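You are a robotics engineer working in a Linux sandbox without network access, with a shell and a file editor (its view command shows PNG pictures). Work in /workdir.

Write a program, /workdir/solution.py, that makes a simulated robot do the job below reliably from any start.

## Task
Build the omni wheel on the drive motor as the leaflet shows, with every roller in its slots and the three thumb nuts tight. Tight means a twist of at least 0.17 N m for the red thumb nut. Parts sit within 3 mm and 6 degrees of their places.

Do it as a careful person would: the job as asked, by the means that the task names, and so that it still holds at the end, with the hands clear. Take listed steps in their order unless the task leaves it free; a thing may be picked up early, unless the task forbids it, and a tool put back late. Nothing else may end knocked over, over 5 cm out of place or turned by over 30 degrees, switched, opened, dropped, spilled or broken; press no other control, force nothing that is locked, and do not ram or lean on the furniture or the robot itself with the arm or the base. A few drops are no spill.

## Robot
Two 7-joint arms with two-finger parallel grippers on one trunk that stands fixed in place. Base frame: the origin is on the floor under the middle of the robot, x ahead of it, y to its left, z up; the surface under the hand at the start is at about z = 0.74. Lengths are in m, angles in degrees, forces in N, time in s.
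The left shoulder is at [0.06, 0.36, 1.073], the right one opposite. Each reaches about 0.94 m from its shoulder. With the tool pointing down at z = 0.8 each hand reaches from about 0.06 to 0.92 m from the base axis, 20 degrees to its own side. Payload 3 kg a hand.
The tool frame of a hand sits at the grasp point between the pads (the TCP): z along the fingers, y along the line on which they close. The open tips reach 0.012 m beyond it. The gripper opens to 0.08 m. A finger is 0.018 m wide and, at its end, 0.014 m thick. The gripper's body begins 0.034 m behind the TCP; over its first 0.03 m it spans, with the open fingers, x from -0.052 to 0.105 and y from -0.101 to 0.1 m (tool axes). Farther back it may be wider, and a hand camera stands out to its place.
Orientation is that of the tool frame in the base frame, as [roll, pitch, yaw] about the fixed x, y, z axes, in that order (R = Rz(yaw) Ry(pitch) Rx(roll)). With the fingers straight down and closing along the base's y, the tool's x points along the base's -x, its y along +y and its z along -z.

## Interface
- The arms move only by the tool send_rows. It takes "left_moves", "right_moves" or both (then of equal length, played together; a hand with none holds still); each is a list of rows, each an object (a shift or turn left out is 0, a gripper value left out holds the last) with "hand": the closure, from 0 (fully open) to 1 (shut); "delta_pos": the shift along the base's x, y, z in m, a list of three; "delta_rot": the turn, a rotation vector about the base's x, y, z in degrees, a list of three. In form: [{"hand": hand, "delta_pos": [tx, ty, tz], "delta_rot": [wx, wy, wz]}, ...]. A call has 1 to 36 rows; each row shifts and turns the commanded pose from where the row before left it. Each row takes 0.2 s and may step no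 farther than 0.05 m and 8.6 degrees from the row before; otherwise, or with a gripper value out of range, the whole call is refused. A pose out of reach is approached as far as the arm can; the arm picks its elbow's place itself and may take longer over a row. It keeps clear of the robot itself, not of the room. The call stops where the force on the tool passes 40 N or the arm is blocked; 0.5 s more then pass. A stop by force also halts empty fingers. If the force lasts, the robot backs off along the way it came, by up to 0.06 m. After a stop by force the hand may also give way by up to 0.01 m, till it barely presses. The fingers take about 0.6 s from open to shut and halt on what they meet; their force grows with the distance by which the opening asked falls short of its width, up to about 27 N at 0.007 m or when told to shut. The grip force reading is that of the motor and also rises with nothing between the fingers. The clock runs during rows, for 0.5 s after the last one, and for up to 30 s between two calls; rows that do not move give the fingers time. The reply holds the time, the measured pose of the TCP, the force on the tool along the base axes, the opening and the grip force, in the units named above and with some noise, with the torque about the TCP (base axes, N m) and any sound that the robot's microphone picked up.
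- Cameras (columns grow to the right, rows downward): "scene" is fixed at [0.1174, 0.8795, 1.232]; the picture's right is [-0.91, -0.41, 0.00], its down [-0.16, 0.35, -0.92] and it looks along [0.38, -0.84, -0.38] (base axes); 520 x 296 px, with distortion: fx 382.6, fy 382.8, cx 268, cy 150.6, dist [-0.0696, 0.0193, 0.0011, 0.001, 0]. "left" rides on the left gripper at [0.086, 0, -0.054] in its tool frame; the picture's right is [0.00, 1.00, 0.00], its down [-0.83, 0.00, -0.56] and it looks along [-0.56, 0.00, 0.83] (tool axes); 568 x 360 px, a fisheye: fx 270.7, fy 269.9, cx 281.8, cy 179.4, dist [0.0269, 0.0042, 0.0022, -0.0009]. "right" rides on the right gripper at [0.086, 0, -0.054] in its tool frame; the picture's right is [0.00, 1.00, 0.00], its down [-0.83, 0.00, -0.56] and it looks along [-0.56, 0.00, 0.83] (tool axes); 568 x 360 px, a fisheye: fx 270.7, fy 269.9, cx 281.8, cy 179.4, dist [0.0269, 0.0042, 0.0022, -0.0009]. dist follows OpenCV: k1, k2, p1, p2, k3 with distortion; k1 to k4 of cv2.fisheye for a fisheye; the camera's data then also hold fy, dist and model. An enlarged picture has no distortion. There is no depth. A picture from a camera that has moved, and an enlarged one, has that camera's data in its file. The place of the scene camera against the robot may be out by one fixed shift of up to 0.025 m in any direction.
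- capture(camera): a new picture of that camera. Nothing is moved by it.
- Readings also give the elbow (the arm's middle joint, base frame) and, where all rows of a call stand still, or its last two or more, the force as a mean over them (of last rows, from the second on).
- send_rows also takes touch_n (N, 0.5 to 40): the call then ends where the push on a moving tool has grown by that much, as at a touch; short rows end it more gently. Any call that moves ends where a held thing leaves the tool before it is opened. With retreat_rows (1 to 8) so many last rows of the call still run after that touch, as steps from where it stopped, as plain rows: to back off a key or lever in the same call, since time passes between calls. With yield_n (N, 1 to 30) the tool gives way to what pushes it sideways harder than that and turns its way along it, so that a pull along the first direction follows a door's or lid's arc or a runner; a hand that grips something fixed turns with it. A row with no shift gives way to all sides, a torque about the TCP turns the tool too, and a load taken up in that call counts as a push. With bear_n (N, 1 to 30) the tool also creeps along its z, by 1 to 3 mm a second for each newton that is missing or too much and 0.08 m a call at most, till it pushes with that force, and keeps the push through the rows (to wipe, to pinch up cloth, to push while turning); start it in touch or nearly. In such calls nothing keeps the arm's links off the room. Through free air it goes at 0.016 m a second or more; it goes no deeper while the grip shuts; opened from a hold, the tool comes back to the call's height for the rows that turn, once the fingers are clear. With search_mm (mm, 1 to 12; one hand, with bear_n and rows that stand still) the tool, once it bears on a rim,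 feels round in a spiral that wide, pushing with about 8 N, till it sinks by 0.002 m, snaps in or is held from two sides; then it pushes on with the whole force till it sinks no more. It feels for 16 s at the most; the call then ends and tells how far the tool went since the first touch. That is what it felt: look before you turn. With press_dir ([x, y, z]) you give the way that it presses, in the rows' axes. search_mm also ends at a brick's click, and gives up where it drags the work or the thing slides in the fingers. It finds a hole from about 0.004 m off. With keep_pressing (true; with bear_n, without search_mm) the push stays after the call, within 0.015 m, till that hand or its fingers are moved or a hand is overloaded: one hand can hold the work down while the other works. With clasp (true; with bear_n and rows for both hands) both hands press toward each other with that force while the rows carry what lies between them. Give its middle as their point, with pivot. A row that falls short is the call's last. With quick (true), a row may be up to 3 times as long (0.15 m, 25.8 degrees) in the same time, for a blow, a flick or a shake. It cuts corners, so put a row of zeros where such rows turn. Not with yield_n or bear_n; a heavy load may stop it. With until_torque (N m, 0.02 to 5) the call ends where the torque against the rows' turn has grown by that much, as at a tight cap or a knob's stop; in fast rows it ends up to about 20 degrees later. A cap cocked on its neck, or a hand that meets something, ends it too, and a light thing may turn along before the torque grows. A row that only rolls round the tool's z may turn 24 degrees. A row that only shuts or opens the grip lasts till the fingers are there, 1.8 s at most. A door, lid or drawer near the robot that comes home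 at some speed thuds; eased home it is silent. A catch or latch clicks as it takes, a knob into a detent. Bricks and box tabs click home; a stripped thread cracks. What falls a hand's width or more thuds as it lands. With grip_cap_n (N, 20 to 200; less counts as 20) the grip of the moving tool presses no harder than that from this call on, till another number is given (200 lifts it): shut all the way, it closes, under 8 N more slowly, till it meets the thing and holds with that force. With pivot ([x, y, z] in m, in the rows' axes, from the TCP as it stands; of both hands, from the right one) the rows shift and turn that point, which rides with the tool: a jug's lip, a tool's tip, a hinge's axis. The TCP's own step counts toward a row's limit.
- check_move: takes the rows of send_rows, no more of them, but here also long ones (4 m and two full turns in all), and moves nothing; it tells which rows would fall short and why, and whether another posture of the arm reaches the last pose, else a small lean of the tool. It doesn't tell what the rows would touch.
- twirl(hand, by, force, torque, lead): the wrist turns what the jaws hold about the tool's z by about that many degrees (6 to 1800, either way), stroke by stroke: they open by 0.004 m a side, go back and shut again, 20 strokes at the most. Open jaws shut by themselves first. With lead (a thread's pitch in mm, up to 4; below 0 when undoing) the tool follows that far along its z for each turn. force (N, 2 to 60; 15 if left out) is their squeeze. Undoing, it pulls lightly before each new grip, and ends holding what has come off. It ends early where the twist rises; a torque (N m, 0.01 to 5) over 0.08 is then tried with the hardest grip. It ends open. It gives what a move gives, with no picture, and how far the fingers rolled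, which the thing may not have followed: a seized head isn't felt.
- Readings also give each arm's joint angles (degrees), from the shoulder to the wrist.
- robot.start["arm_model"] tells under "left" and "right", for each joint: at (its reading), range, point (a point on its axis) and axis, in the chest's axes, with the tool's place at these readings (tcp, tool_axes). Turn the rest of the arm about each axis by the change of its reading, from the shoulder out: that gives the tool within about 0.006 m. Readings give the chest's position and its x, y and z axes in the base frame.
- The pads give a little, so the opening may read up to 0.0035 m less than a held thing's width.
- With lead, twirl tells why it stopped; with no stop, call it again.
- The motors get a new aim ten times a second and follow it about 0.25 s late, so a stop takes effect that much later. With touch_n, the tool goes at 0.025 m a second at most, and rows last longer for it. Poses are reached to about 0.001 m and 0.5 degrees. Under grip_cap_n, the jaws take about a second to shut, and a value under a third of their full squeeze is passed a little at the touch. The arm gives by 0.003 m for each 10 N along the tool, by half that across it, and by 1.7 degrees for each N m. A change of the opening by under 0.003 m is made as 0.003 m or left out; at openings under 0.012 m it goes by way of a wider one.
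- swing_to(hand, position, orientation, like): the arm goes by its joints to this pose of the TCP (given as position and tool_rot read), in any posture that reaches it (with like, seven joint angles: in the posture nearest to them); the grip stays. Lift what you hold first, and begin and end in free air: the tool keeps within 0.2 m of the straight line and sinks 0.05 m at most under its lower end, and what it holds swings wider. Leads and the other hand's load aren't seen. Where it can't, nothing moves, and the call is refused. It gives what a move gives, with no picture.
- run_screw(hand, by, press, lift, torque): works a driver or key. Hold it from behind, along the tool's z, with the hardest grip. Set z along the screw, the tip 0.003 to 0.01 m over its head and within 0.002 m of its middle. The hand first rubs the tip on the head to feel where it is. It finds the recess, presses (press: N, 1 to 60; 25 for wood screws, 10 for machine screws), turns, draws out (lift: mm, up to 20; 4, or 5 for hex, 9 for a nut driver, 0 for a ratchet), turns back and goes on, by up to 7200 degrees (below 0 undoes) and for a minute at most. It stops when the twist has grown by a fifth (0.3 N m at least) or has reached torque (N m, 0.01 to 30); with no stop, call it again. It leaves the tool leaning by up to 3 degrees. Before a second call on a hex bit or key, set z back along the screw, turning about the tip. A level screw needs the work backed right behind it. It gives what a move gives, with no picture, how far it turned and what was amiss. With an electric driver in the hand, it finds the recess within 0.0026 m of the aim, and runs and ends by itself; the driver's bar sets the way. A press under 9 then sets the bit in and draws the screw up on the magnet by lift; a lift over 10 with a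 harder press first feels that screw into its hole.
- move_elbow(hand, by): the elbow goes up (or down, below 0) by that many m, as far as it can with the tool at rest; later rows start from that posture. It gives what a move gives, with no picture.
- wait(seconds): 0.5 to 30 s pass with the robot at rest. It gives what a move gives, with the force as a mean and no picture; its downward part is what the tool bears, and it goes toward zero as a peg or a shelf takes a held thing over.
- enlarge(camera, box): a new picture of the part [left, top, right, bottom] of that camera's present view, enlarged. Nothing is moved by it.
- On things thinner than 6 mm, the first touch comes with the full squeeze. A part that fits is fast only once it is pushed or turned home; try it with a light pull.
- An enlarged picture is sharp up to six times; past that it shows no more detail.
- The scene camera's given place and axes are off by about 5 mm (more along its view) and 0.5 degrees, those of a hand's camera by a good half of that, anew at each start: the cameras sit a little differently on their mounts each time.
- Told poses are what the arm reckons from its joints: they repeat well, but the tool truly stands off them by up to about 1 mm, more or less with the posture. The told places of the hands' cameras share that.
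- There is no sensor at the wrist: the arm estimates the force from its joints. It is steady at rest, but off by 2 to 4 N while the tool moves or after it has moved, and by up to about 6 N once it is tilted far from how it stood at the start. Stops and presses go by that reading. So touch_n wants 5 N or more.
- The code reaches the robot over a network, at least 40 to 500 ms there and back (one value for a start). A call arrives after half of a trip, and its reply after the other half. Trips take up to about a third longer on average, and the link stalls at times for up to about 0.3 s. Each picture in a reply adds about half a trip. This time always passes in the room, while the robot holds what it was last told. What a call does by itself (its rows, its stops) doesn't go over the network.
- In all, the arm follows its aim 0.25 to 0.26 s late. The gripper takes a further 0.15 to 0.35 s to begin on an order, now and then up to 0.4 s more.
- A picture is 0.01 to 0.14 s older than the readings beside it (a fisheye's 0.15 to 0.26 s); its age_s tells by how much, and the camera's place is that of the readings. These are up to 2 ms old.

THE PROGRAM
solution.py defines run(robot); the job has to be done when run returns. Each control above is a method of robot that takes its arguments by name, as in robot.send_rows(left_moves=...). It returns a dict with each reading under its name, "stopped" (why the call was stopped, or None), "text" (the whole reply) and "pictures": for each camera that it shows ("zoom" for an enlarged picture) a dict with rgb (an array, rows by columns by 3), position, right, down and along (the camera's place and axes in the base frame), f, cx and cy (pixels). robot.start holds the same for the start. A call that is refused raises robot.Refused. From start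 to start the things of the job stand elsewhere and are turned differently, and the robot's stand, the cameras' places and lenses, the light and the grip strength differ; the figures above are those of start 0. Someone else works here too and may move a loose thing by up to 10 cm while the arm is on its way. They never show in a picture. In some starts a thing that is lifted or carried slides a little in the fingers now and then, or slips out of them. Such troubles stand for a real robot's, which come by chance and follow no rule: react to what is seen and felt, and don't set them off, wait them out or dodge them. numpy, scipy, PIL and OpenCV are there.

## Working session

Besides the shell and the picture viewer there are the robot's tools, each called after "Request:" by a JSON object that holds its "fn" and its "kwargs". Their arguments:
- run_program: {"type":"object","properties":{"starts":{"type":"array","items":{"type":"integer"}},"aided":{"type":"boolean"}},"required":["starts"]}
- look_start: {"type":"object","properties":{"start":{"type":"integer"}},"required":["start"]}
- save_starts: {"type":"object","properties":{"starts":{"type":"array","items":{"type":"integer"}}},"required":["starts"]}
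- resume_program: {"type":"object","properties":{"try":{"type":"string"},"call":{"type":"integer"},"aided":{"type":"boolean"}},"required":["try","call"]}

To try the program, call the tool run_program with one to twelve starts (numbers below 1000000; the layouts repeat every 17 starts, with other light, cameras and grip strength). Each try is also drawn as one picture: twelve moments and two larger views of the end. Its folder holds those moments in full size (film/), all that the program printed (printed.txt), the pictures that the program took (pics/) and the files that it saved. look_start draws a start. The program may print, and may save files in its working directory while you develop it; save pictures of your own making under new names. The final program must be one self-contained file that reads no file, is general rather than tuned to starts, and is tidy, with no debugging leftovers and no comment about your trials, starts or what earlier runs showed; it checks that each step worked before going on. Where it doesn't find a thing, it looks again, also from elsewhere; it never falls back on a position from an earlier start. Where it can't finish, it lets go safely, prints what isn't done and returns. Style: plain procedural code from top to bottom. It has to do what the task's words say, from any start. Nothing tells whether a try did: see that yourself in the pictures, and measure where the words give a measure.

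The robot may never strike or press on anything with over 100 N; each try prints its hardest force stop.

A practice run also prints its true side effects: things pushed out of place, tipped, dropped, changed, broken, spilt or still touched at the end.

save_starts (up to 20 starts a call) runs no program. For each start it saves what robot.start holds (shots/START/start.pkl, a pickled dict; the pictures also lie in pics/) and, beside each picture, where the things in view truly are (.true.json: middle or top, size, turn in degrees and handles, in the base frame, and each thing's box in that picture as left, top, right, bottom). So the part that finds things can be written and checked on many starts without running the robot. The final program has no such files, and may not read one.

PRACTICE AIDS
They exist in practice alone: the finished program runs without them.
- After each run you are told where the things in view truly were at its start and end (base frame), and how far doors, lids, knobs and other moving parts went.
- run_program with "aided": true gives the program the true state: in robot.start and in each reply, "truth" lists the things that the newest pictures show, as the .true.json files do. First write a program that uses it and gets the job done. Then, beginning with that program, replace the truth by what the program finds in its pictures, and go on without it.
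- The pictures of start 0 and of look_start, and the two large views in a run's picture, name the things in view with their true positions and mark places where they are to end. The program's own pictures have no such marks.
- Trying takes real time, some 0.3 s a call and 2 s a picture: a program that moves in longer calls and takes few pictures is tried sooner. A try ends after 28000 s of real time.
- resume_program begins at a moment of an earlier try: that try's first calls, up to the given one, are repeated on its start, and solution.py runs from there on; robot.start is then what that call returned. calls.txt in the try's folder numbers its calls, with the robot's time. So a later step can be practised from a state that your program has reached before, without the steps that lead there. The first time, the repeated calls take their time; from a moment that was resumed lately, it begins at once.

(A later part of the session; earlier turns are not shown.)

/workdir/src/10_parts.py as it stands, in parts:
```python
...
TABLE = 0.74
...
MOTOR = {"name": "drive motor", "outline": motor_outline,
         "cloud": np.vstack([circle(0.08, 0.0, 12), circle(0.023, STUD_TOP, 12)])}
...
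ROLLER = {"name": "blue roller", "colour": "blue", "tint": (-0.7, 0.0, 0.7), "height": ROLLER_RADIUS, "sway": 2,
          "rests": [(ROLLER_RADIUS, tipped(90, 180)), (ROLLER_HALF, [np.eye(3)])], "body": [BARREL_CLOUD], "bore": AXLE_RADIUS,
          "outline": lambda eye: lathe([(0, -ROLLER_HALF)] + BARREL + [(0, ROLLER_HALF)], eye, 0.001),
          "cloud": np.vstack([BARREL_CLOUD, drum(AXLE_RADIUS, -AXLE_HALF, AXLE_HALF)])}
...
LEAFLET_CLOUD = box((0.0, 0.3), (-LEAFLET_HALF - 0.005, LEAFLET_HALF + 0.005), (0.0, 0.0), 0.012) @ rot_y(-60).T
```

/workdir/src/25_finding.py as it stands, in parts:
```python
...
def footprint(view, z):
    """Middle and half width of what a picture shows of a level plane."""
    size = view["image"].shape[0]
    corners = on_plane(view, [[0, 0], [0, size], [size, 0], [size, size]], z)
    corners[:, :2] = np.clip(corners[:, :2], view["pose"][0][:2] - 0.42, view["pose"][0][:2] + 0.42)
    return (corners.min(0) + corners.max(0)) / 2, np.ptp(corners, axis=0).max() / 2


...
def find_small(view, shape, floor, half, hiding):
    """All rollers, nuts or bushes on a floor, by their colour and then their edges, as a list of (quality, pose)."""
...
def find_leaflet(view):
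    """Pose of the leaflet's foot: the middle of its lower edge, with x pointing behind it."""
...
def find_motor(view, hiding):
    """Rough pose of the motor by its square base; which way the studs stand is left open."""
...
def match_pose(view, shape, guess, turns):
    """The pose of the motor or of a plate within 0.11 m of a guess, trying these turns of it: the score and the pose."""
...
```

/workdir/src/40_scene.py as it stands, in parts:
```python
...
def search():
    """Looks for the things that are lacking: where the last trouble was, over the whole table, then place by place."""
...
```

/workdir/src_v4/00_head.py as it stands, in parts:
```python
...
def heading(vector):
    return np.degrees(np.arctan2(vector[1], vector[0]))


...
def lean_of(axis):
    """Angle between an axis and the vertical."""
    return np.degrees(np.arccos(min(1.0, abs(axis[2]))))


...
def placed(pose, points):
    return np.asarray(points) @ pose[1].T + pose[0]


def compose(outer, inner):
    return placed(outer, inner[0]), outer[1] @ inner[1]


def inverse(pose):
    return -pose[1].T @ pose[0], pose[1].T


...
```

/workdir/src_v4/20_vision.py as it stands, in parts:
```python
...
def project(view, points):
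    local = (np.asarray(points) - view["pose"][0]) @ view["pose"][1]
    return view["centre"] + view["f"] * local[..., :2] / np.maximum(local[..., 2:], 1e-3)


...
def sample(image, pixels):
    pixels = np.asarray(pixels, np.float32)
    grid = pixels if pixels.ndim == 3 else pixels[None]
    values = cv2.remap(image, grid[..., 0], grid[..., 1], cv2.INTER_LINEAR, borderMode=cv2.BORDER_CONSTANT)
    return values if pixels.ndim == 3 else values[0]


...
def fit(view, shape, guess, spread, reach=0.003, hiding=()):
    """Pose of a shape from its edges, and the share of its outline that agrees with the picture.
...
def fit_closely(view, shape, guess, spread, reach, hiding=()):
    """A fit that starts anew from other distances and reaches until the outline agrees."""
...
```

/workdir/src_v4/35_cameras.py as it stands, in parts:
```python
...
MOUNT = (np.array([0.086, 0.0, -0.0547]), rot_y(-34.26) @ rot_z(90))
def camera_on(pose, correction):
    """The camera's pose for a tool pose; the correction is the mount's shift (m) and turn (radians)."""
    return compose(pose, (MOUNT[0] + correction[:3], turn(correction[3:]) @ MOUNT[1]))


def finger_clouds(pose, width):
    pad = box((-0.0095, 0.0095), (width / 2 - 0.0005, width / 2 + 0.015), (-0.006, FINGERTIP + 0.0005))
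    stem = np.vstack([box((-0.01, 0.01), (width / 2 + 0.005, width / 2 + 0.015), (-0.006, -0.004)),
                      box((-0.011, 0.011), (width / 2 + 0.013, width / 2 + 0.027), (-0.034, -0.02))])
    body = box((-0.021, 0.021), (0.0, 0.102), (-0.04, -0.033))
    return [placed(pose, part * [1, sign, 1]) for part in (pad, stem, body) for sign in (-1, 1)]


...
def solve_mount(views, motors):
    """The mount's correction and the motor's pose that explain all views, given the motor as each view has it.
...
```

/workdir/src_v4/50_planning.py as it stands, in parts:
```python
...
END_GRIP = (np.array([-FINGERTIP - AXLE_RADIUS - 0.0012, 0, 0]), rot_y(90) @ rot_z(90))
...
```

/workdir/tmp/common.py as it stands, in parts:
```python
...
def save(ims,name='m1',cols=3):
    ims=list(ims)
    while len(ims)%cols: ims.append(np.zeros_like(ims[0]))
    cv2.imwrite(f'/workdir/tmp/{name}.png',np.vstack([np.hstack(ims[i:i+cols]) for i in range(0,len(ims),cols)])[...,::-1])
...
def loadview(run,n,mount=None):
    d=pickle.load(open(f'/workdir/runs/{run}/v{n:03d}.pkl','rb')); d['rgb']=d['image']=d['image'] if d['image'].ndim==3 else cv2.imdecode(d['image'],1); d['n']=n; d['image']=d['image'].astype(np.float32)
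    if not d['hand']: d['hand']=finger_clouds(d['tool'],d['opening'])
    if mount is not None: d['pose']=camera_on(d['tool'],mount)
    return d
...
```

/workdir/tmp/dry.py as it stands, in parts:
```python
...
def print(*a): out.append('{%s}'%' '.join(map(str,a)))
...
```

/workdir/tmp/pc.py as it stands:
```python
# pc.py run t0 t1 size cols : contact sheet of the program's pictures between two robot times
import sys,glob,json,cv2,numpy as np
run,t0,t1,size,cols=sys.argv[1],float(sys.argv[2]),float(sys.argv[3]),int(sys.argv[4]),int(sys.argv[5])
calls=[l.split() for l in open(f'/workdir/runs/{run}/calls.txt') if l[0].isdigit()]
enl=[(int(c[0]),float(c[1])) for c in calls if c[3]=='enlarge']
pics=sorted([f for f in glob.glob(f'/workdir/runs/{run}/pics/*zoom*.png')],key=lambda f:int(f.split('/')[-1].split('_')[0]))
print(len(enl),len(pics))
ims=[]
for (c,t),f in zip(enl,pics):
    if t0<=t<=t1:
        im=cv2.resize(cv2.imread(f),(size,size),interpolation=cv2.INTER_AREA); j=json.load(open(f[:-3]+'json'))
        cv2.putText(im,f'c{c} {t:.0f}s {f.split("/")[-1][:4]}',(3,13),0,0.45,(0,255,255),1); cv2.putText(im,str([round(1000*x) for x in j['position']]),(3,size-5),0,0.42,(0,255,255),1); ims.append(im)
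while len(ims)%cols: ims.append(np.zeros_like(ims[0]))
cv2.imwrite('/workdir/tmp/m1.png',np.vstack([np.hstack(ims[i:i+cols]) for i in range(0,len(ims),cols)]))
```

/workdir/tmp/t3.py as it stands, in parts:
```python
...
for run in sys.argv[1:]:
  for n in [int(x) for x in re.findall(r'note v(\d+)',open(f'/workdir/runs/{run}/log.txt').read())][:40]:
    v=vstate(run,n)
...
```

View /workdir/tmp/m1.png

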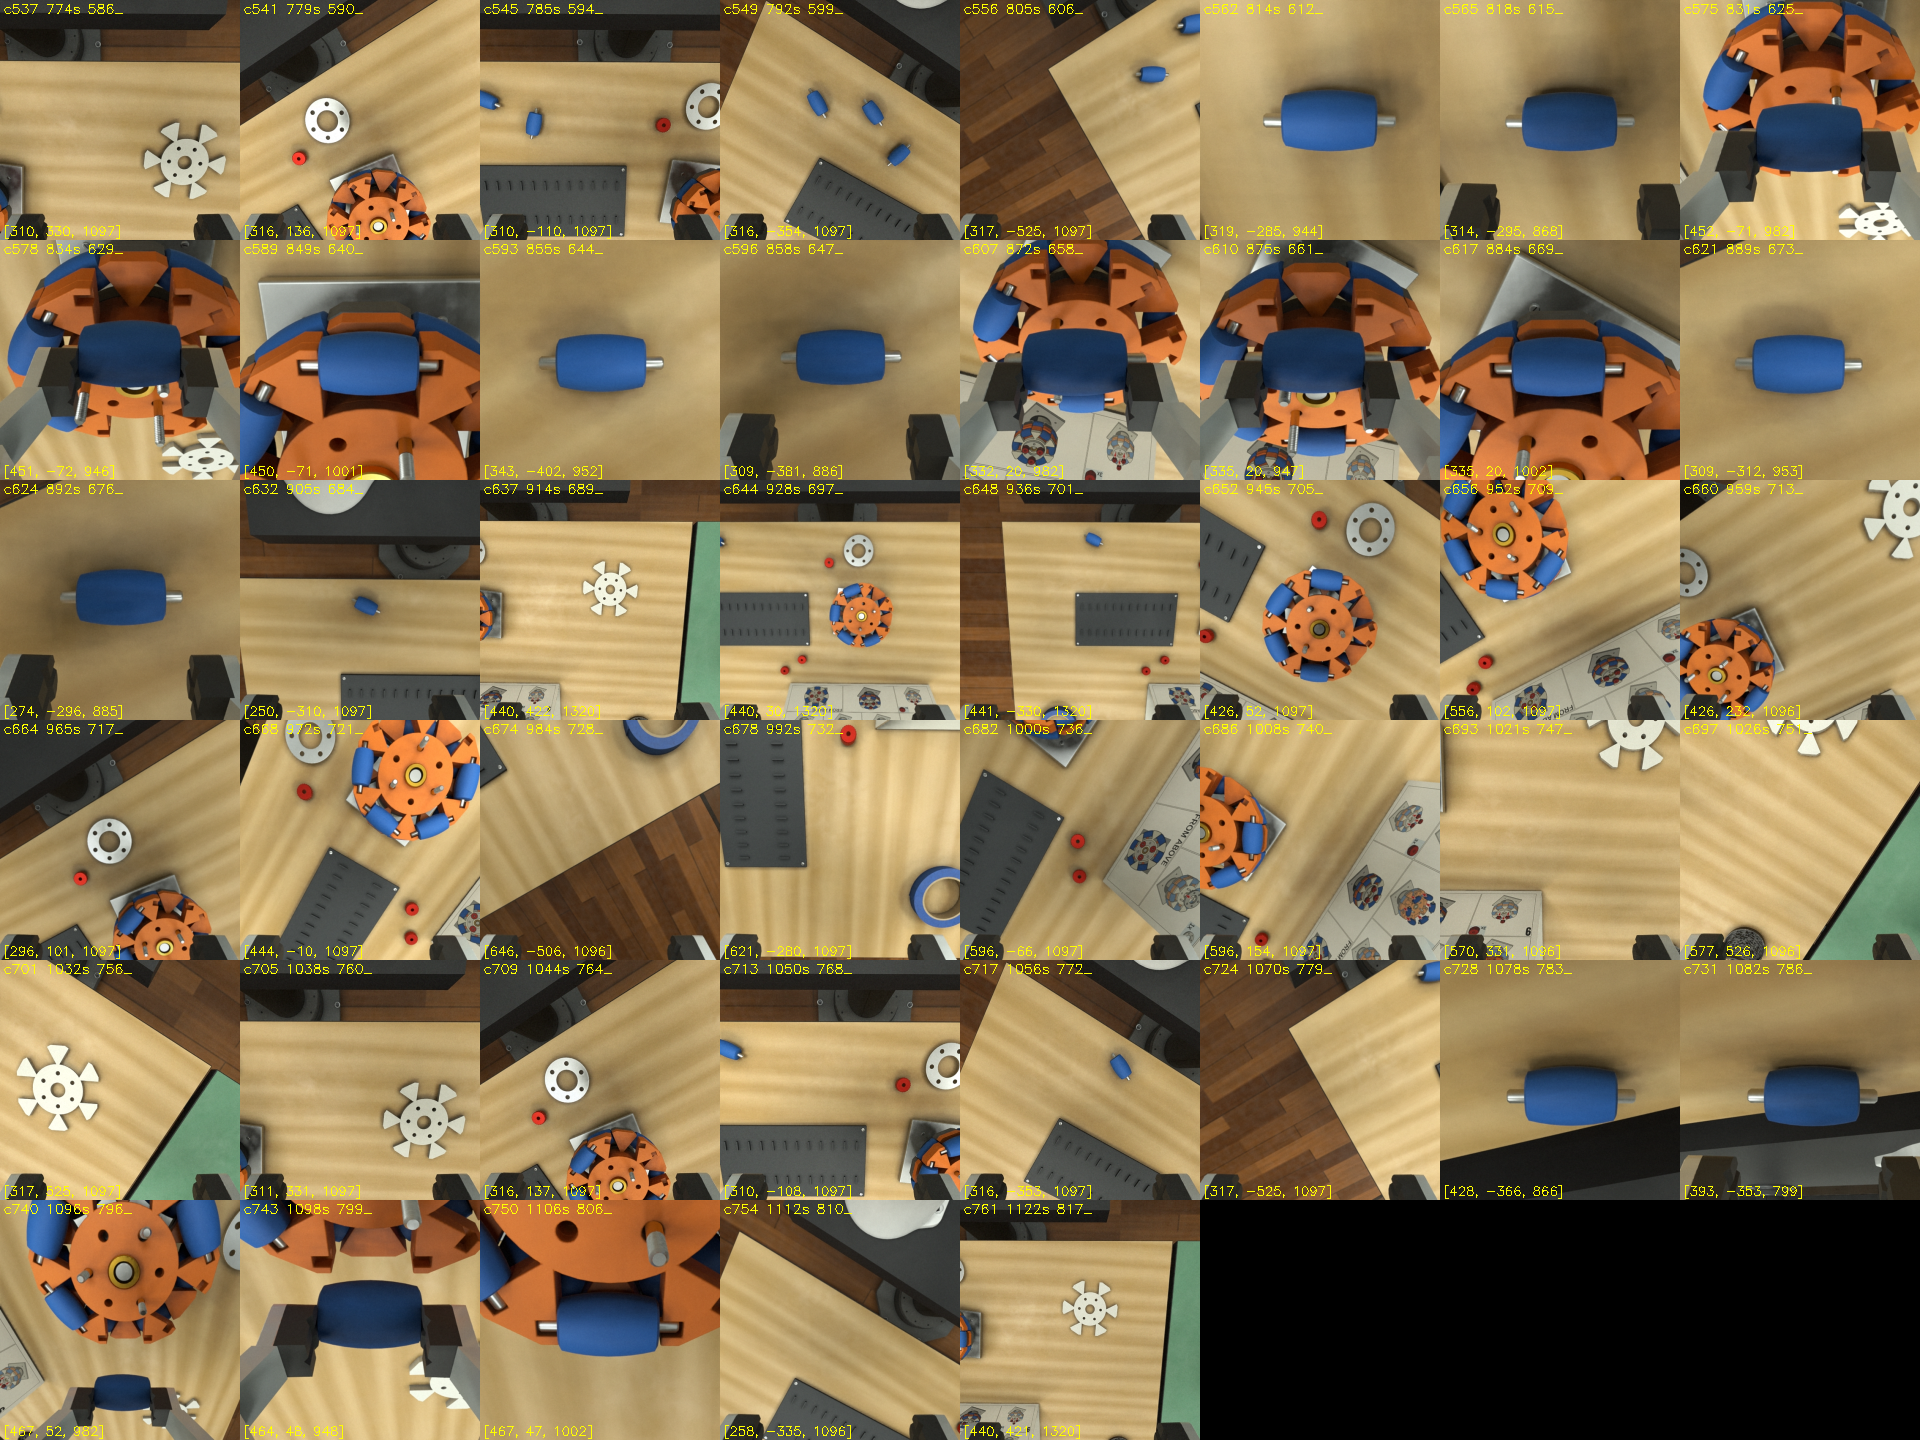

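```bash
cd /workdir && python3 tmp/pc.py 030_start116 470 690 240 8; sed -n 617,632p runs/030_start116/calls.txt | tr '\n' ';'; echo; sed -n 589,602p runs/030_start116/calls.txt | tr '\n' ';'; echo; grep -B8 "closed to 0.0" runs/020_start32/log.txt runs/026_start14/log.txt runs/027_start13/log.txt | cut -c1-200
```

```text
295 295
617 883.6 s enlarge;618 886.8 s swing_to;619 887.6 s send_rows;620 888.7 s wait;621 888.8 s enlarge;622 890.7 s send_rows;623 891.8 s wait;624 891.9 s enlarge;625 894.5 s send_rows;626 896.2 s send_rows;627 897.4 s send_rows;628 901.0 s send_rows;629 902.7 s swing_to;630 903.9 s send_rows;631 905.0 s wait;632 905.1 s enlarge;
589 849.2 s enlarge;590 852.8 s swing_to;591 853.6 s send_rows;592 854.7 s wait;593 854.8 s enlarge;594 856.8 s send_rows;595 857.9 s wait;596 858.0 s enlarge;597 860.6 s send_rows;598 861.4 s send_rows;599 862.2 s send_rows;600 863.9 s send_rows;601 865.1 s send_rows;602 866.5 s send_rows;
runs/020_start32/log.txt- 461.1 c340   feel  [-0.1 -0.1  0.3] mm [ 0.1  0.1 -0.1] deg F [1.5, -1.2, 2.2]
runs/020_start32/log.txt- 461.1 c340   lowered load-seat [-0.1 -0.2  0.2] mm [ 0.1  0.1 -0.1] deg held [ 0.4  0.  -0. ] mm [-0.6 -0.4  0.3] deg
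runs/020_start32/log.txt- 465.7 c345   fit v62 orange star plate q=1.00 [-0.1 -0.3 -0.1] mm [-0.   0.   0.2] deg
runs/020_start32/log.txt- 465.7 c345 PICK blue roller right cost 2.00 [ 685.8 -188.   752.5] d 346 lean 0 yaw 81 w 0.038 [ 15.  43.   0. 102.   0.  34. -65.]
runs/020_start32/log.txt- 471.1 c349   fit v63 blue roller q=0.98 [-2.   0.2  0.2] mm [-0.  -0.1 -0.5] deg
runs/020_start32/log.txt- 473.9 c352   fit v64 blue roller q=0.98 [ 0.4 -0.1 -0.1] mm [ 0.  0. -0.] deg
runs/020_start32/log.txt- 476.5 c353   feel  [-0.5  0.3 -0. ] mm [ 0.3  0.  -0. ] deg F [2.6, 0.0, 3.6]
runs/020_start32/log.txt- 480.6 c357   shut 0.0 21.1 [1.4, 0.6, 1.4]
runs/020_start32/log.txt: 481.8 c358 TROUBLE Trying again: the grip on the blue roller closed to 0.0 mm
--
runs/026_start14/log.txt-1177.8 c774   lowered load-seat [ 0.4 -0.  -0.8] mm [ 0.1 -0.1 -0.1] deg held [6.8 0.  3.4] mm [-0.1  0.  -0.4] deg
runs/026_start14/log.txt-1182.6 c779   fit v140 blue roller q=0.91 [-0.  -0.  -0.5] mm [0.2 0.1 0.4] deg
runs/026_start14/log.txt-1182.6 c779   thing lean 90 penalty 0.0
runs/026_start14/log.txt-1182.6 c779 PICK blue roller right cost 2.98 [ 293.6 -306.1  752.5] d 420 lean 30 yaw -24 w 0.038 [  7.  12.   0. 162.  26.  35.   5.]
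runs/026_start14/log.txt-1187.6 c783   fit v141 blue roller q=0.97 [-0.1  0.3 -0.9] mm [-0.1  0.   0. ] deg
runs/026_start14/log.txt-1190.8 c786   fit v142 blue roller q=0.98 [ 0.  -0.1  0.1] mm [-0.1  0.  -0.1] deg
runs/026_start14/log.txt-1193.5 c787   feel  [-0.3  0.  -0.6] mm [ 0.2 -0.1 -0.3] deg F [-0.2, -1.4, 0.8]
runs/026_start14/log.txt-1197.1 c791   shut 0.0 20.5 [-0.3, -2.0, -0.5]
runs/026_start14/log.txt:1198.3 c792 TROUBLE Trying again: the grip on the blue roller closed to 0.0 mm
--
runs/027_start13/log.txt- 201.8 c136   lowered load-seat [-0.5  0.7  0.2] mm [ 0.3 -0.1  0.1] deg held [-0.5 -0.1 -0.7] mm [ 0.2  0.4 -0. ] deg
runs/027_start13/log.txt- 207.1 c141   fit v26 grey star plate q=0.98 [-0.3  0.2 -0.3] mm [-0.1 -0.   0.2] deg
runs/027_start13/log.txt- 207.1 c141   thing lean 90 penalty 0.0 
runs/027_start13/log.txt- 207.1 c141 PICK blue roller left cost 1.59 [403.7  34.6 752.5] d 131 lean 8 yaw -87 w 0.038 [ 44.  26.   0. 136. -13.  25. -31.]
runs/027_start13/log.txt- 211.6 c145   fit v27 blue roller q=0.96 [ 0.3 -1.3  6. ] mm [-0.   0.1  0.4] deg
runs/027_start13/log.txt- 214.5 c148   fit v28 blue roller q=0.95 [ 0.3  0.1 -0. ] mm [ 0.  -0.1  0. ] deg
runs/027_start13/log.txt- 217.1 c149   feel  [-0.7  0.   0.7] mm [ 0.1 -0.1  0.1] deg F [-1.1, -0.4, 1.7]
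runs/027_start13/log.txt- 221.1 c153   shut 0.0 21.1 [0.0, 0.5, 2.6]
runs/027_start13/log.txt: 222.5 c154 TROUBLE Trying again: the grip on the blue roller closed to 0.0 mm
--
runs/027_start13/log.txt- 683.9 c509   lowered load-seat [-0.3 -0.1  0.3] mm [ 0.1 -0.2  0.2] deg held [ 0.4 -0.   6.8] mm [-0.  -1.5 -0. ] deg
runs/027_start13/log.txt- 688.3 c514   fit v86 orange star plate q=0.99 [-0.3 -0.1 -0.7] mm [-0.2 -0.   0.1] deg
runs/027_start13/log.txt- 688.3 c514   thing lean 89 penalty 0.0 
runs/027_start13/log.txt- 688.3 c514 PICK blue roller left cost 2.10 [418.5 512.2 752. ] d 350 lean 1 yaw -30 w 0.038 [-25.  18.   0. 156.  -9.   5. -45.]
runs/027_start13/log.txt- 693.4 c518   fit v87 blue roller q=0.99 [ 0.  -0.2 -0.4] mm [-1.   0.6 -0. ] deg
runs/027_start13/log.txt- 696.8 c521   fit v88 blue roller q=0.97 [-0.1  0.3 -0.2] mm [-0.2  0.1 -0.1] deg
runs/027_start13/log.txt- 699.4 c522   feel  [-0.9 -0.  -0.2] mm [ 0.  -0.1  0.2] deg F [-2.1, -0.2, 3.1]
runs/027_start13/log.txt- 703.6 c526   shut 0.0 21.2 [-1.3, -0.5, -0.5]
runs/027_start13/log.txt: 705.0 c527 TROUBLE Trying again: the grip on the blue roller closed to 0.0 mm
```

View /workdir/tmp/m1.png

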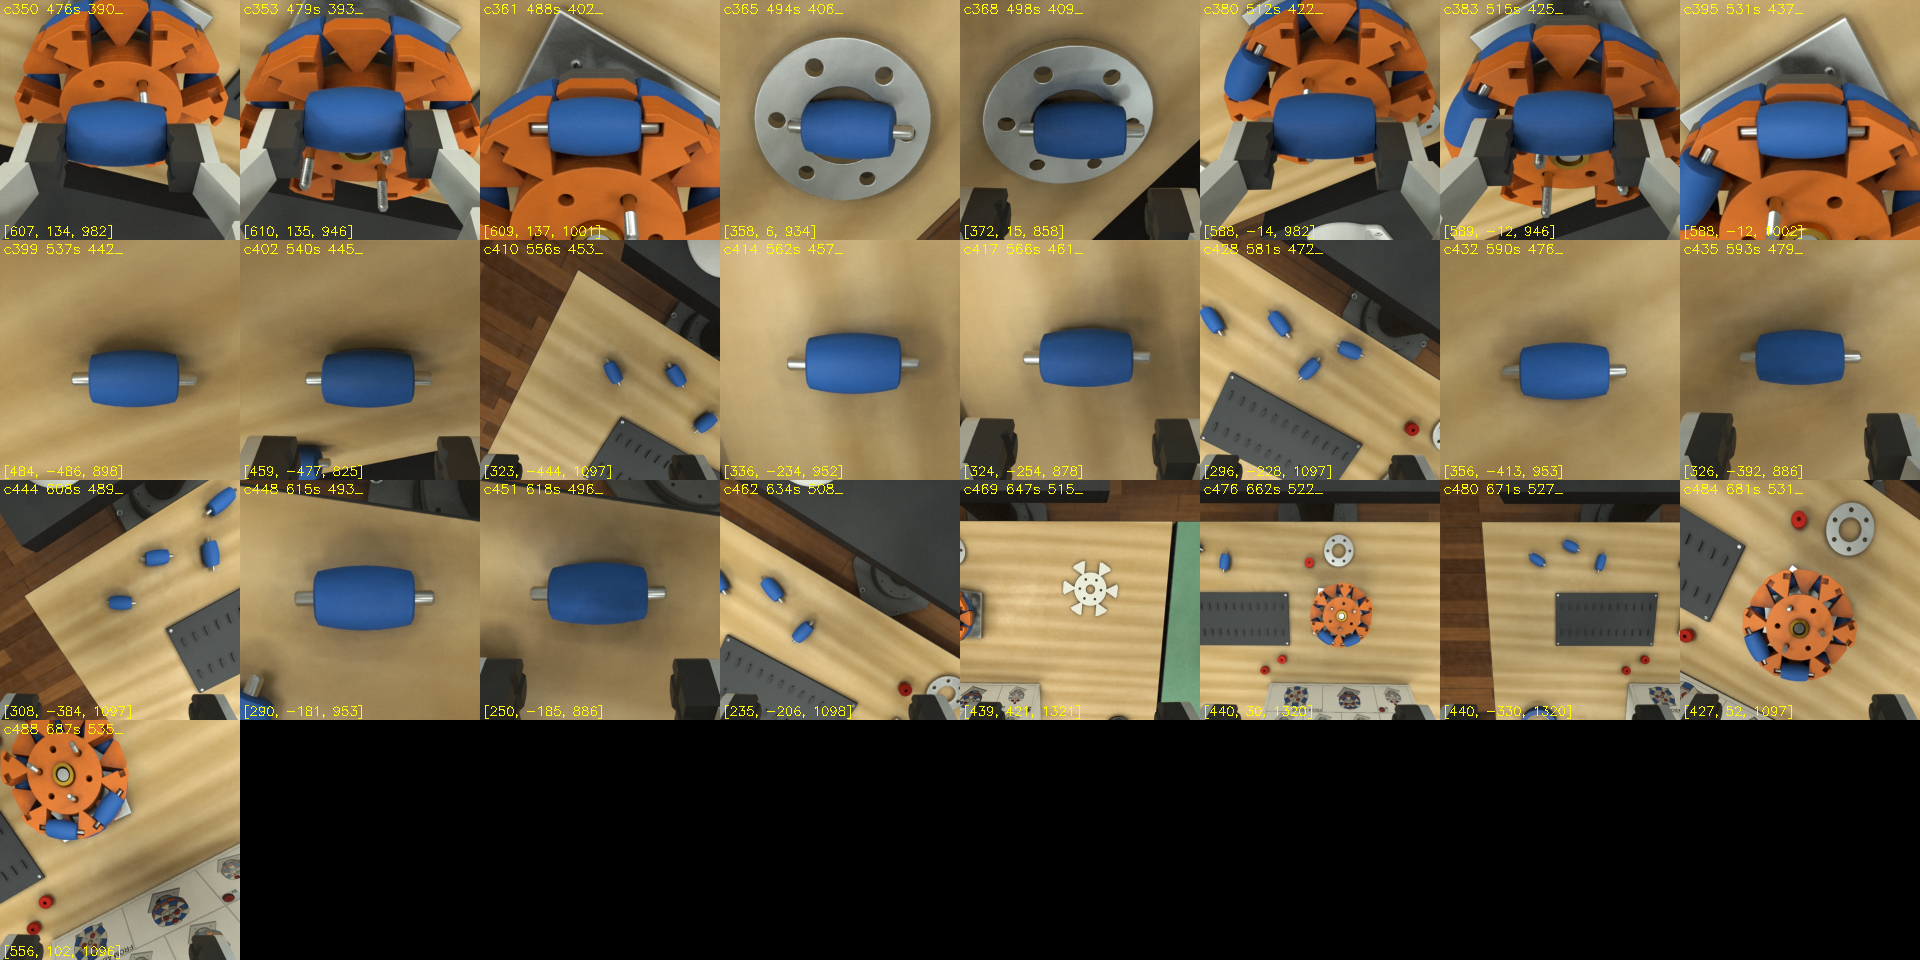

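```bash
cd /workdir && cat > tmp/pv.py <<'E'
exec(open('/workdir/tmp/common.py').read())
def pviews(run):
    calls=[l.split() for l in open(f'/workdir/runs/{run}/calls.txt') if l[0].isdigit()]
    enl=[(int(c[0]),float(c[1])) for c in calls if c[3]=='enlarge']
    pics=sorted([f for f in glob.glob(f'/workdir/runs/{run}/pics/*zoom*.png')],key=lambda f:int(f.split('/')[-1].split('_')[0]))
    return {c:f for (c,t),f in zip(enl,pics)}
def pview(f,m=np.zeros(6)):
    j=json.load(open(f[:-3]+'json')); rgb=cv2.imread(f)[...,::-1].copy()
    axes=Rotation.from_matrix(np.array([j['right'],j['down'],j['along']]).T).as_matrix(); Rt=axes@MOUNT[1].T
    tool=(np.array(j['position'])-Rt@np.array([0.086,0,-0.054]),Rt)
    return dict(rgb=rgb,image=cv2.GaussianBlur(rgb.astype(np.float32),(0,0),0.8),f=j['f'],centre=np.array([j['cx'],j['cy']]),tool=tool,pose=camera_on(tool,m),hand=finger_clouds(tool,0.08))
E
cat > tmp/t1.py <<'E'
exec(open('/workdir/tmp/pv.py').read())
P=pviews('030_start116')
for c in (399,402,410,414,417,428,432,435,444,448,451,462,480,562,565,593,596,621,624,632):
    v=pview(P[c]); r=find_small(v,ROLLER,*footprint(v,TABLE),[])
    print(c,'tool',(v['tool'][0]*1000).round(),'lean %.0f yaw %.0f'%(lean_of(v['tool'][1][:,2]),heading(-v['tool'][1][:,0])),v['tool'][1][:,2],[( (p[0]*1000).round().tolist(), round(heading(p[1][:,2])), round(q,2)) for q,p in r])
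E
python3 tmp/t1.py; for a in 402 417 435 451; do sed -n "$a,$((a+9))p" runs/030_start116/calls.txt | awk '{printf "%s %s %s; ",$1,$2,$4}'; echo; done;  grep -A8 "closed to 0.0" runs/020_start32/log.txt runs/026_start14/log.txt runs/027_start13/log.txt | grep "PICK\|TROUBLE" | cut -c1-200
```

```text
399 tool [ 400. -434.  874.] lean 18 yaw 148 [-0.26  0.16 -0.95] [([363.0, -412.0, 752.0], 59, np.float64(0.98))]
402 tool [ 376. -425.  800.] lean 18 yaw 148 [-0.26  0.16 -0.95] [([363.0, -413.0, 753.0], 58, np.float64(0.98))]
410 tool [ 377. -413. 1017.] lean 20 yaw 30 [-0.3  -0.17 -0.94] [([349.0, -405.0, 752.0], 58, np.float64(0.96)), ([299.0, -307.0, 752.0], 67, np.float64(0.93)), ([344.0, -207.0, 752.0], 165, np.float64(1.0))]
414 tool [ 352. -171.  874.] lean 18 yaw 75 [-0.08 -0.3  -0.95] [([342.0, -206.0, 752.0], 165, np.float64(0.98))]
417 tool [ 342. -192.  800.] lean 18 yaw 74 [-0.08 -0.3  -0.95] [([342.0, -207.0, 752.0], 165, np.float64(0.99))]
428 tool [ 350. -196. 1017.] lean 20 yaw 30 [-0.3  -0.17 -0.94] [([348.0, -404.0, 752.0], 59, np.float64(0.94)), ([297.0, -306.0, 752.0], 67, np.float64(0.95)), ([337.0, -227.0, 752.0], 165, np.float64(1.0)), ([276.0, -183.0, 752.0], 98, np.float64(0.96))]
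432 tool [ 396. -437.  863.] lean 30 yaw -32 [-0.42  0.27 -0.86] [([345.0, -408.0, 752.0], 58, np.float64(0.97))]
435 tool [ 366. -417.  796.] lean 30 yaw -32 [-0.43  0.26 -0.87] [([344.0, -408.0, 752.0], 58, np.float64(0.98))]
444 tool [ 361. -415. 1017.] lean 20 yaw -30 [-0.3   0.17 -0.94] [([329.0, -397.0, 752.0], 59, np.float64(1.0)), ([296.0, -309.0, 752.0], 67, np.float64(0.88)), ([335.0, -230.0, 752.0], 165, np.float64(1.0)), ([274.0, -187.0, 752.0], 98, np.float64(0.95))]
448 tool [ 337. -174.  863.] lean 30 yaw 8 [-0.5  -0.07 -0.87] [([274.0, -186.0, 752.0], 98, np.float64(0.98))]
451 tool [ 297. -179.  796.] lean 30 yaw 8 [-0.5  -0.07 -0.87] [([273.0, -186.0, 752.0], 98, np.float64(0.98))]
462 tool [ 289. -175. 1017.] lean 20 yaw 30 [-0.3  -0.17 -0.94] [([297.0, -306.0, 752.0], 66, np.float64(0.95)), ([337.0, -228.0, 752.0], 165, np.float64(0.94))]
480 tool [ 500. -330. 1238.] lean 22 yaw 0 [-0.37  0.   -0.93] [([333.0, -395.0, 752.0], 59, np.float64(0.93)), ([300.0, -307.0, 752.0], 67, np.float64(1.0)), ([339.0, -228.0, 752.0], 165, np.float64(0.93))]
562 tool [ 339. -210.  878.] lean 8 yaw 75 [-0.04 -0.14 -0.99] [([337.0, -226.0, 752.0], 165, np.float64(0.99))]
565 tool [ 335. -220.  803.] lean 8 yaw 75 [-0.04 -0.13 -0.99] [([337.0, -227.0, 752.0], 165, np.float64(0.98))]
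593 tool [ 383. -426.  862.] lean 30 yaw -31 [-0.43  0.26 -0.87] [([327.0, -397.0, 752.0], 59, np.float64(0.97))]
596 tool [ 349. -406.  796.] lean 30 yaw -32 [-0.43  0.26 -0.87] [([326.0, -397.0, 752.0], 59, np.float64(0.98))]
621 tool [ 353. -330.  863.] lean 30 yaw -23 [-0.46  0.2  -0.87] [([294.0, -309.0, 752.0], 67, np.float64(0.98))]
624 tool [ 317. -315.  796.] lean 30 yaw -24 [-0.46  0.2  -0.87] [([293.0, -310.0, 752.0], 66, np.float64(0.98))]
632 tool [ 313. -309. 1017.] lean 20 yaw 0 [-0.34  0.   -0.94] [([281.0, -301.0, 752.0], 66, np.float64(1.0))]
402 540.4 enlarge; 403 543.0 send_rows; 404 544.4 send_rows; 405 545.8 send_rows; 406 549.0 send_rows; 407 553.2 swing_to; 408 554.4 send_rows; 409 555.5 wait; 410 555.6 enlarge; 411 560.0 swing_to; 
417 565.6 enlarge; 418 568.2 send_rows; 419 569.0 send_rows; 420 569.8 send_rows; 421 570.6 send_rows; 422 572.2 send_rows; 423 573.6 send_rows; 424 576.8 send_rows; 425 578.4 swing_to; 426 579.6 send_rows; 
435 593.4 enlarge; 436 596.0 send_rows; 437 596.8 send_rows; 438 598.7 send_rows; 439 599.9 send_rows; 440 603.5 send_rows; 441 605.4 swing_to; 442 606.6 send_rows; 443 607.7 wait; 444 607.8 enlarge; 
451 618.5 enlarge; 452 621.1 send_rows; 453 621.9 send_rows; 454 622.7 send_rows; 455 623.5 send_rows; 456 624.7 send_rows; 457 626.1 send_rows; 458 629.7 send_rows; 459 631.4 swing_to; 460 632.6 send_rows; 
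runs/020_start32/log.txt: 481.8 c358 TROUBLE Trying again: the grip on the blue roller closed to 0.0 mm
runs/020_start32/log.txt- 488.6 c363 PICK blue roller right cost 2.00 [ 609.2 -137.2  752.5] d 258 lean 0 yaw 42 w 0.038 [ 22.  36.   0. 116.  -0.  28. -20.]
runs/026_start14/log.txt:1198.3 c792 TROUBLE Trying again: the grip on the blue roller closed to 0.0 mm
runs/026_start14/log.txt-1206.0 c797 PICK blue roller right cost 3.26 [ 279.4 -295.9  752.5] d 417 lean 30 yaw 159 w 0.038 [  10.   11.    0.  164.   28.   34. -176.]
runs/027_start13/log.txt: 222.5 c154 TROUBLE Trying again: the grip on the blue roller closed to 0.0 mm
runs/027_start13/log.txt- 229.7 c159 PICK blue roller left cost 1.93 [507.3   7.7 752.8] d 173 lean 0 yaw -93 w 0.038 [ 38.  34.   0. 121.   0.  25. -55.]
runs/027_start13/log.txt: 705.0 c527 TROUBLE Trying again: the grip on the blue roller closed to 0.0 mm
runs/027_start13/log.txt- 711.8 c532 PICK blue roller left cost 2.41 [ 386.4 -299.9  751.5] d 465 lean 18 yaw -150 w 0.038 [  60.   58.    0.   75.   24.   50. -105.]
```

```bash
cd /workdir && cat >> tmp/pv.py <<'E'
def pcal(run,which):
    P=pviews(run); cs=sorted(P)
    v0=pview(P[cs[0]]); leaflet=find_leaflet(v0); motor=find_motor(v0,[placed(leaflet,LEAFLET_CLOUD)])
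    out={}
    for hand,idx in (('right',cs[1:5]),('left',cs[5:9])):
        views=[pview(P[c]) for c in idx]
        options = [[match_pose(view, MOTOR, motor, (angle - 2, angle, angle + 2)) for view in views] for angle in (0, 90, 180, 270)]
        best = max(options, key=lambda option: sum(score for score, _ in option))
        poses = [fit(view, MOTOR, guess, (0.003, 0.005, 0.4, 2))[0] for view, (_, guess) in zip(views, best)]
        correction, motor, quality = solve_mount(views, poses)
        print(run,hand,correction[:3]*1000,np.degrees(correction[3:]),motor[0]*1000,'q %.2f'%quality); out[hand]=correction
    return out
E
cat > tmp/t1.py <<'E'
exec(open('/workdir/tmp/pv.py').read())
run='030_start116'; P=pviews(run); M=pcal(run,0); pickle.dump(M,open('tmp/m116.pkl','wb'))
ims=[]
for c in (399,402,414,417,432,435,448,451,562,565,593,596,621,624,728,731):
    v=pview(P[c],M['right']); r=find_small(v,ROLLER,*footprint(v,TABLE),[]); q,p=max(r,key=lambda x:x[0])
    p2,q2=fit_closely(v,ROLLER,p,(0.004,0.004,2,8),0.002)
    print(c,'lean %.0f yaw %.0f'%(lean_of(v['tool'][1][:,2]),heading(-v['tool'][1][:,0])),v['tool'][1][:,2],p2[0]*1000,'%.2f'%q2, 'in tool',placed(inverse(v['tool']),p2[0])*1000)
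for c in (350,353,380,383,575,578,607,610,740,743):
    v=pview(P[c],M['right']); v['hand']=finger_clouds(v['tool'],0.037)
    best=max((fit_closely(v,ROLLER,compose(v['tool'],compose((np.array(s),np.eye(3)),inverse(END_GRIP))),(0.002,0.002,4,3),0.003) for s in ((0,0,0),(0.007,0,0.003),(-0.007,0,0.003),(0,0,0.007))),key=lambda r:r[1])
    print(c,'held',placed(inverse(v['tool']),best[0][0])*1000,'%.2f'%best[1])
E
python3 tmp/t1.py; grep -h "CAL" runs/02[03]*/log.txt | cut -c1-120 | head -50
```

```text
030_start116 right [ 0.86  5.03 -0.06] [0.08 0.31 0.85] [470.31  76.84 739.4 ] q 0.68
030_start116 left [ 1.06  0.95 -2.61] [-0.08 -0.01  0.09] [468.62  78.04 740.37] q 0.75
399 lean 18 yaw 148 [-0.26  0.16 -0.95] [ 362.72 -415.91  751.26] 0.99 in tool [ -1.49   4.2  129.1 ]
402 lean 18 yaw 148 [-0.26  0.16 -0.95] [ 362.32 -416.56  751.87] 0.98 in tool [-0.64 -0.05 50.3 ]
414 lean 18 yaw 75 [-0.08 -0.3  -0.95] [ 338.3  -207.07  751.21] 0.99 in tool [ -0.89   3.76 128.4 ]
417 lean 18 yaw 74 [-0.08 -0.3  -0.95] [ 337.71 -207.65  751.9 ] 0.98 in tool [ 0.87  0.37 50.59]
432 lean 30 yaw -32 [-0.42  0.27 -0.86] [ 344.8  -403.72  751.27] 0.96 in tool [ -2.73   0.67 127.64]
435 lean 30 yaw -32 [-0.43  0.26 -0.87] [ 344.61 -404.22  751.77] 0.98 in tool [-0.97 -0.31 51.09]
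448 lean 30 yaw 8 [-0.5  -0.07 -0.87] [ 271.05 -182.61  751.4 ] 0.98 in tool [  1.69   0.91 130.26]
451 lean 30 yaw 8 [-0.5  -0.07 -0.87] [ 270.88 -183.07  752.14] 0.98 in tool [ 0.67 -0.47 50.71]
562 lean 8 yaw 75 [-0.04 -0.14 -0.99] [ 333.05 -227.11  751.58] 0.98 in tool [  0.1    1.01 128.16]
565 lean 8 yaw 75 [-0.04 -0.13 -0.99] [ 332.68 -227.08  752.01] 0.98 in tool [ 0.49  0.25 51.17]
593 lean 30 yaw -31 [-0.43  0.26 -0.87] [ 327.46 -393.13  751.22] 0.95 in tool [  0.85  -1.1  128.58]
596 lean 30 yaw -32 [-0.43  0.26 -0.87] [ 327.22 -393.74  751.97] 0.97 in tool [-0.18 -0.94 51.05]
621 lean 30 yaw -23 [-0.46  0.2  -0.87] [ 293.62 -305.4   751.23] 0.96 in tool [ -0.48  -1.75 128.92]
624 lean 30 yaw -24 [-0.46  0.2  -0.87] [ 293.35 -305.76  751.89] 0.98 in tool [ 0.23 -0.72 50.61]
728 lean 30 yaw 156 [-0.45  0.21 -0.87] [ 276.82 -299.14  750.77] 0.99 in tool [ -0.57   1.71 128.87]
731 lean 30 yaw 155 [-0.45  0.21 -0.87] [ 276.87 -299.79  751.41] 0.95 in tool [-0.59  0.62 50.64]
350 held [-3.49  0.39 16.61] 0.98
353 held [-3.35  0.34 16.48] 1.00
380 held [ 0.13  0.42 16.59] 0.99
383 held [ 0.2   0.39 16.52] 1.00
575 held [-1.08  0.35 16.68] 0.99
578 held [-0.93  0.36 16.6 ] 1.00
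607 held [ 2.54  0.42 16.89] 0.84
610 held [ 2.69  0.4  16.76] 0.98
740 held [-5.54  0.28 18.69] 0.98
743 held [-5.16  0.37 18.38] 1.00
  26.1 c18 CAL right [ 1.9 -0.7 -1.8] [ 0.1 -0.2 -0.5] [611.  159.2 740.2] -89.6
  54.8 c35 CAL left [1.7 0.8 2. ] [ 0.1 -0.4 -0.2] [611.5 158.7 740.5] -89.6
  25.3 c18 CAL right [ 1.2 -0.   5.4] [-0.3 -0.2 -0. ] [506.9 168.6 740.1] -88.3
  52.6 c35 CAL left [ 0.3 -0.4  5.2] [-0.1  0.1 -0.2] [506.3 169.4 739.9] -88.2
  35.6 c20 CAL right [ 2.1  1.5 -2.4] [-0.2  0.   0.3] [564.7 -26.1 740.3] -87.8
  67.7 c37 CAL left [-0.9  4.   3.6] [-0.2 -0.1 -0.2] [564.7 -26.5 740.7] -87.7
  36.4 c20 CAL right [ 0.4  0.3 -1.2] [-0.2  0.4 -0.3] [536.5 -20.2 739.8] -79.6
  72.1 c37 CAL left [4.3 1.6 1.6] [ 0.  -0.4  0.1] [536.2 -19.9 739.7] -79.9
  33.1 c20 CAL right [ 3.6 -1.   3.9] [-0.5  0.2  0.1] [494.6 -28.9 740.5] 87.0
  63.9 c37 CAL left [ 1.3 -0.3  0.9] [-0.5  0.1 -0. ] [494.5 -28.7 740.4] 87.1
  26.1 c18 CAL right [ 4.   0.8 -0. ] [-0.2  0.2 -0.2] [415.7 115.  739.4] -93.3
  52.8 c35 CAL left [1.9 3.8 0.3] [ 0.1 -0.1  0.1] [413.8 115.9 741.3] -93.8
  31.6 c20 CAL right [-0.2  1.4  3.9] [-0.2  0.6  0.5] [509.6  40.4 739.2] 61.4
  61.1 c37 CAL left [3.3 1.4 1.1] [-0.1 -0.2 -0.1] [509.2  40.3 740.4] 61.8
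  24.8 c18 CAL right [-0.8 -0.6  5.8] [ 0.1 -0.3  0. ] [591.2  28.9 739.5] 91.1
  51.7 c35 CAL left [ 1.6  6.9 -3.8] [-0.3 -0.3  0.2] [590.9  28.8 740.3] 90.9
  24.2 c18 CAL right [ 2.3 -0.6 -2.9] [ 0.1 -0.4  0.3] [418.4 104.2 739.4] -89.5
  50.1 c35 CAL left [4.  1.4 2.2] [-0.1 -0.1 -0.1] [418.4 102.6 739.8] -89.5
  26.1 c18 CAL right [ 1.6 -0.8  1.3] [-0.1 -0.2  0.1] [429.5 163.5 739.4] -87.7
  54.0 c35 CAL left [ 2.2  2.3 -4.7] [ 0.4  0.4 -0. ] [430.2 163.7 740.3] -87.7
  28.3 c18 CAL right [-5.9 -0.1  3.9] [-0.2  0.   0.4] [467.7  76.  739.4] -6.9
  56.4 c35 CAL left [1.4 1.3 1.7] [ 0.1 -0.5  0.1] [467.4  75.3 739.8] -6.8
  27.9 c20 CAL right [-1.6 -0.7  6.3] [-0.1  0.   0.4] [460.6  74.  740.3] -88.2
  55.0 c37 CAL left [2.2 1.5 2.7] [ 0.3 -0.   0.3] [461.6  73.4 740.4] -88.1
  27.0 c18 CAL right [ 0.  -1.9  3.1] [0.6 0.4 0.5] [520.4  -5.4 739.9] -97.2
  55.5 c35 CAL left [ 2.2  0.6 -1.5] [ 0.2 -0.1  0.1] [520.1  -6.  739.7] -97.1
  34.4 c20 CAL right [ 1.2  0.9 -2. ] [0.1 0.4 0.1] [416.9 -52.6 739.8] 174.6
  66.8 c37 CAL left [-4.  -0.4 -0.3] [0.  0.3 0.3] [417.  -52.4 740.9] 174.5
  29.3 c20 CAL right [ 3.2 -2.5 -1.7] [-0.1  0.1 -0.5] [456.3  15.7 739.5] -91.5
  58.8 c37 CAL left [ 1.7  3.2 -0.4] [-0.1  0.   0.5] [456.2  16.8 740. ] -92.1
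  32.4 c18 CAL right [ 4.4 -0.6  1.5] [ 0.2 -0.2  0.3] [421.6  56.5 739.3] -88.1
  62.6 c35 CAL left [ 2.5  0.8 -0.9] [0.2 0.2 0. ] [421.6  56.1 740.6] -87.9
  35.1 c20 CAL right [-4.2 -3.3  5.5] [-0.1 -0.1 -0.2] [536.9 -19.8 739.9] -79.6
  67.7 c37 CAL left [-5.3 -3.1  9. ] [ 0.   0.2 -0.5] [538.1 -20.4 739.6] -79.3
  27.1 c18 CAL right [-1.3  1.2  2.5] [0.1 0.5 0.2] [416.7 115.2 740.2] -93.9
  54.7 c35 CAL left [-3.2 -0.4  1.8] [ 0.2 -0.1 -0.5] [415.7 115.  739.6] -93.5
  25.8 c18 CAL right [ 0.2 -3.   2. ] [-0.  -0.8  0.2] [547.6  57.9 740.2] -77.3
  50.7 c35 CAL left [ 0.5 -1.8 -2.1] [ 0.1  0.3 -0.1] [549.5  58.2 740.5] -77.3
  29.3 c18 CAL right [ 0.6 -1.9 -4.7] [-0.5  0.2  0.4] [418.5 101.9 740.1] -89.6
  60.8 c35 CAL left [ 5.3 -1.5 -6.1] [-0.2  0.   0.3] [418.6 102.2 740.2] -89.5
  30.0 c18 CAL right [-1.   0.8  1.8] [ 0.5 -0.4 -0.1] [430.4 164.4 740.1] -87.3
  61.9 c35 CAL left [ 6.2  1.3 -6.2] [-0.1  0.1 -0.1] [429.9 163.4 739.5] -87.7
  28.0 c18 CAL right [ 2.7 -1.  -2.9] [ 0.2 -0.2 -0.4] [468.   77.2 741. ] -6.4
  54.9 c35 CAL left [ 0.5 -1.3  5. ] [-0.1 -0.1  0.3] [468.5  76.1 739.5] -7.3
  32.1 c20 CAL right [ 1.8 -2.8  0.9] [ 0.2 -0.1  0.2] [519.8  -5.4 738.9] -96.8
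  62.5 c37 CAL left [ 1.9 -2.6  0.6] [-0.1 -0.1  0.3] [519.9  -6.9 740.5] -96.9
  30.7 c20 CAL right [-2.7 -2.  -0.5] [-0.6  0.1 -0.3] [493.3 -29.4 740.2] 87.6
  58.1 c37 CAL left [-1.1 -1.2  0.1] [-0.1  0.  -0.2] [493.5 -28.8 739.8] 87.2
```

```bash
cd /workdir && cat > tmp/t1.py <<'E'
exec(open('/workdir/tmp/pv.py').read())
def side_plane(v,x=0.009):
    ys=np.arange(-400,400)*0.0001; zs=np.arange(300,-150,-1)*0.0001
    Y,Z=np.meshgrid(ys,zs); pts=np.stack([np.full_like(Y,x),Y,Z],-1)
    im=sample(v['rgb'],project(v,placed(v['tool'],pts)))
    im=np.clip(255*(im/255.)**0.55,0,255).astype(np.uint8)
    for z in (0.012,0.0):
        r=int(round((0.03-z)/0.0001)); im[r,::4]=(255,0,255)
    return im
ims=[]
P=pviews('030_start116'); M=pickle.load(open('tmp/m116.pkl','rb'))
for c in (353,578,610,743):
    im=side_plane(pview(P[c],M['right'])); cv2.putText(im,f'116 c{c}',(5,18),0,0.6,(255,255,0),2); ims.append(im)
import re
for run in ('020_start32','023_start48'):
    L=open(f'runs/{run}/log.txt').read().split('\n')
    ns=[int(re.search(r'fit v(\d+)',L[i-2]).group(1)) for i,l in enumerate(L) if 'lowered' in l and 'fit v' in L[i-2] and 'roller' in L[i-2]]+[int(re.search(r'fit v(\d+)',L[i-3]).group(1)) for i,l in enumerate(L) if 'lowered' in l and 'fit v' in L[i-3] and 'roller' in L[i-3]]
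    for n in (min(ns),max(ns)):
        v=loadview(run,n); im=side_plane(v); cv2.putText(im,f'{run} {v["side"]} v{n}',(5,18),0,0.6,(255,255,0),2); ims.append(im)
save(ims,'m1',2)
E
ls runs | grep -E "^0(19|20|23)" | tr '\n' ' '; python3 tmp/t1.py
```

```text
019_start17 019_start20 019_start22 019_start26 020_start18 020_start19 020_start21 020_start23 020_start24 020_start25 020_start27 020_start28 020_start29 020_start30 020_start31 020_start32 023_start33 023_start34 023_start37 023_start39 023_start40 023_start42 023_start43 023_start46 023_start47 023_start48 023_start50 023_start58 
```

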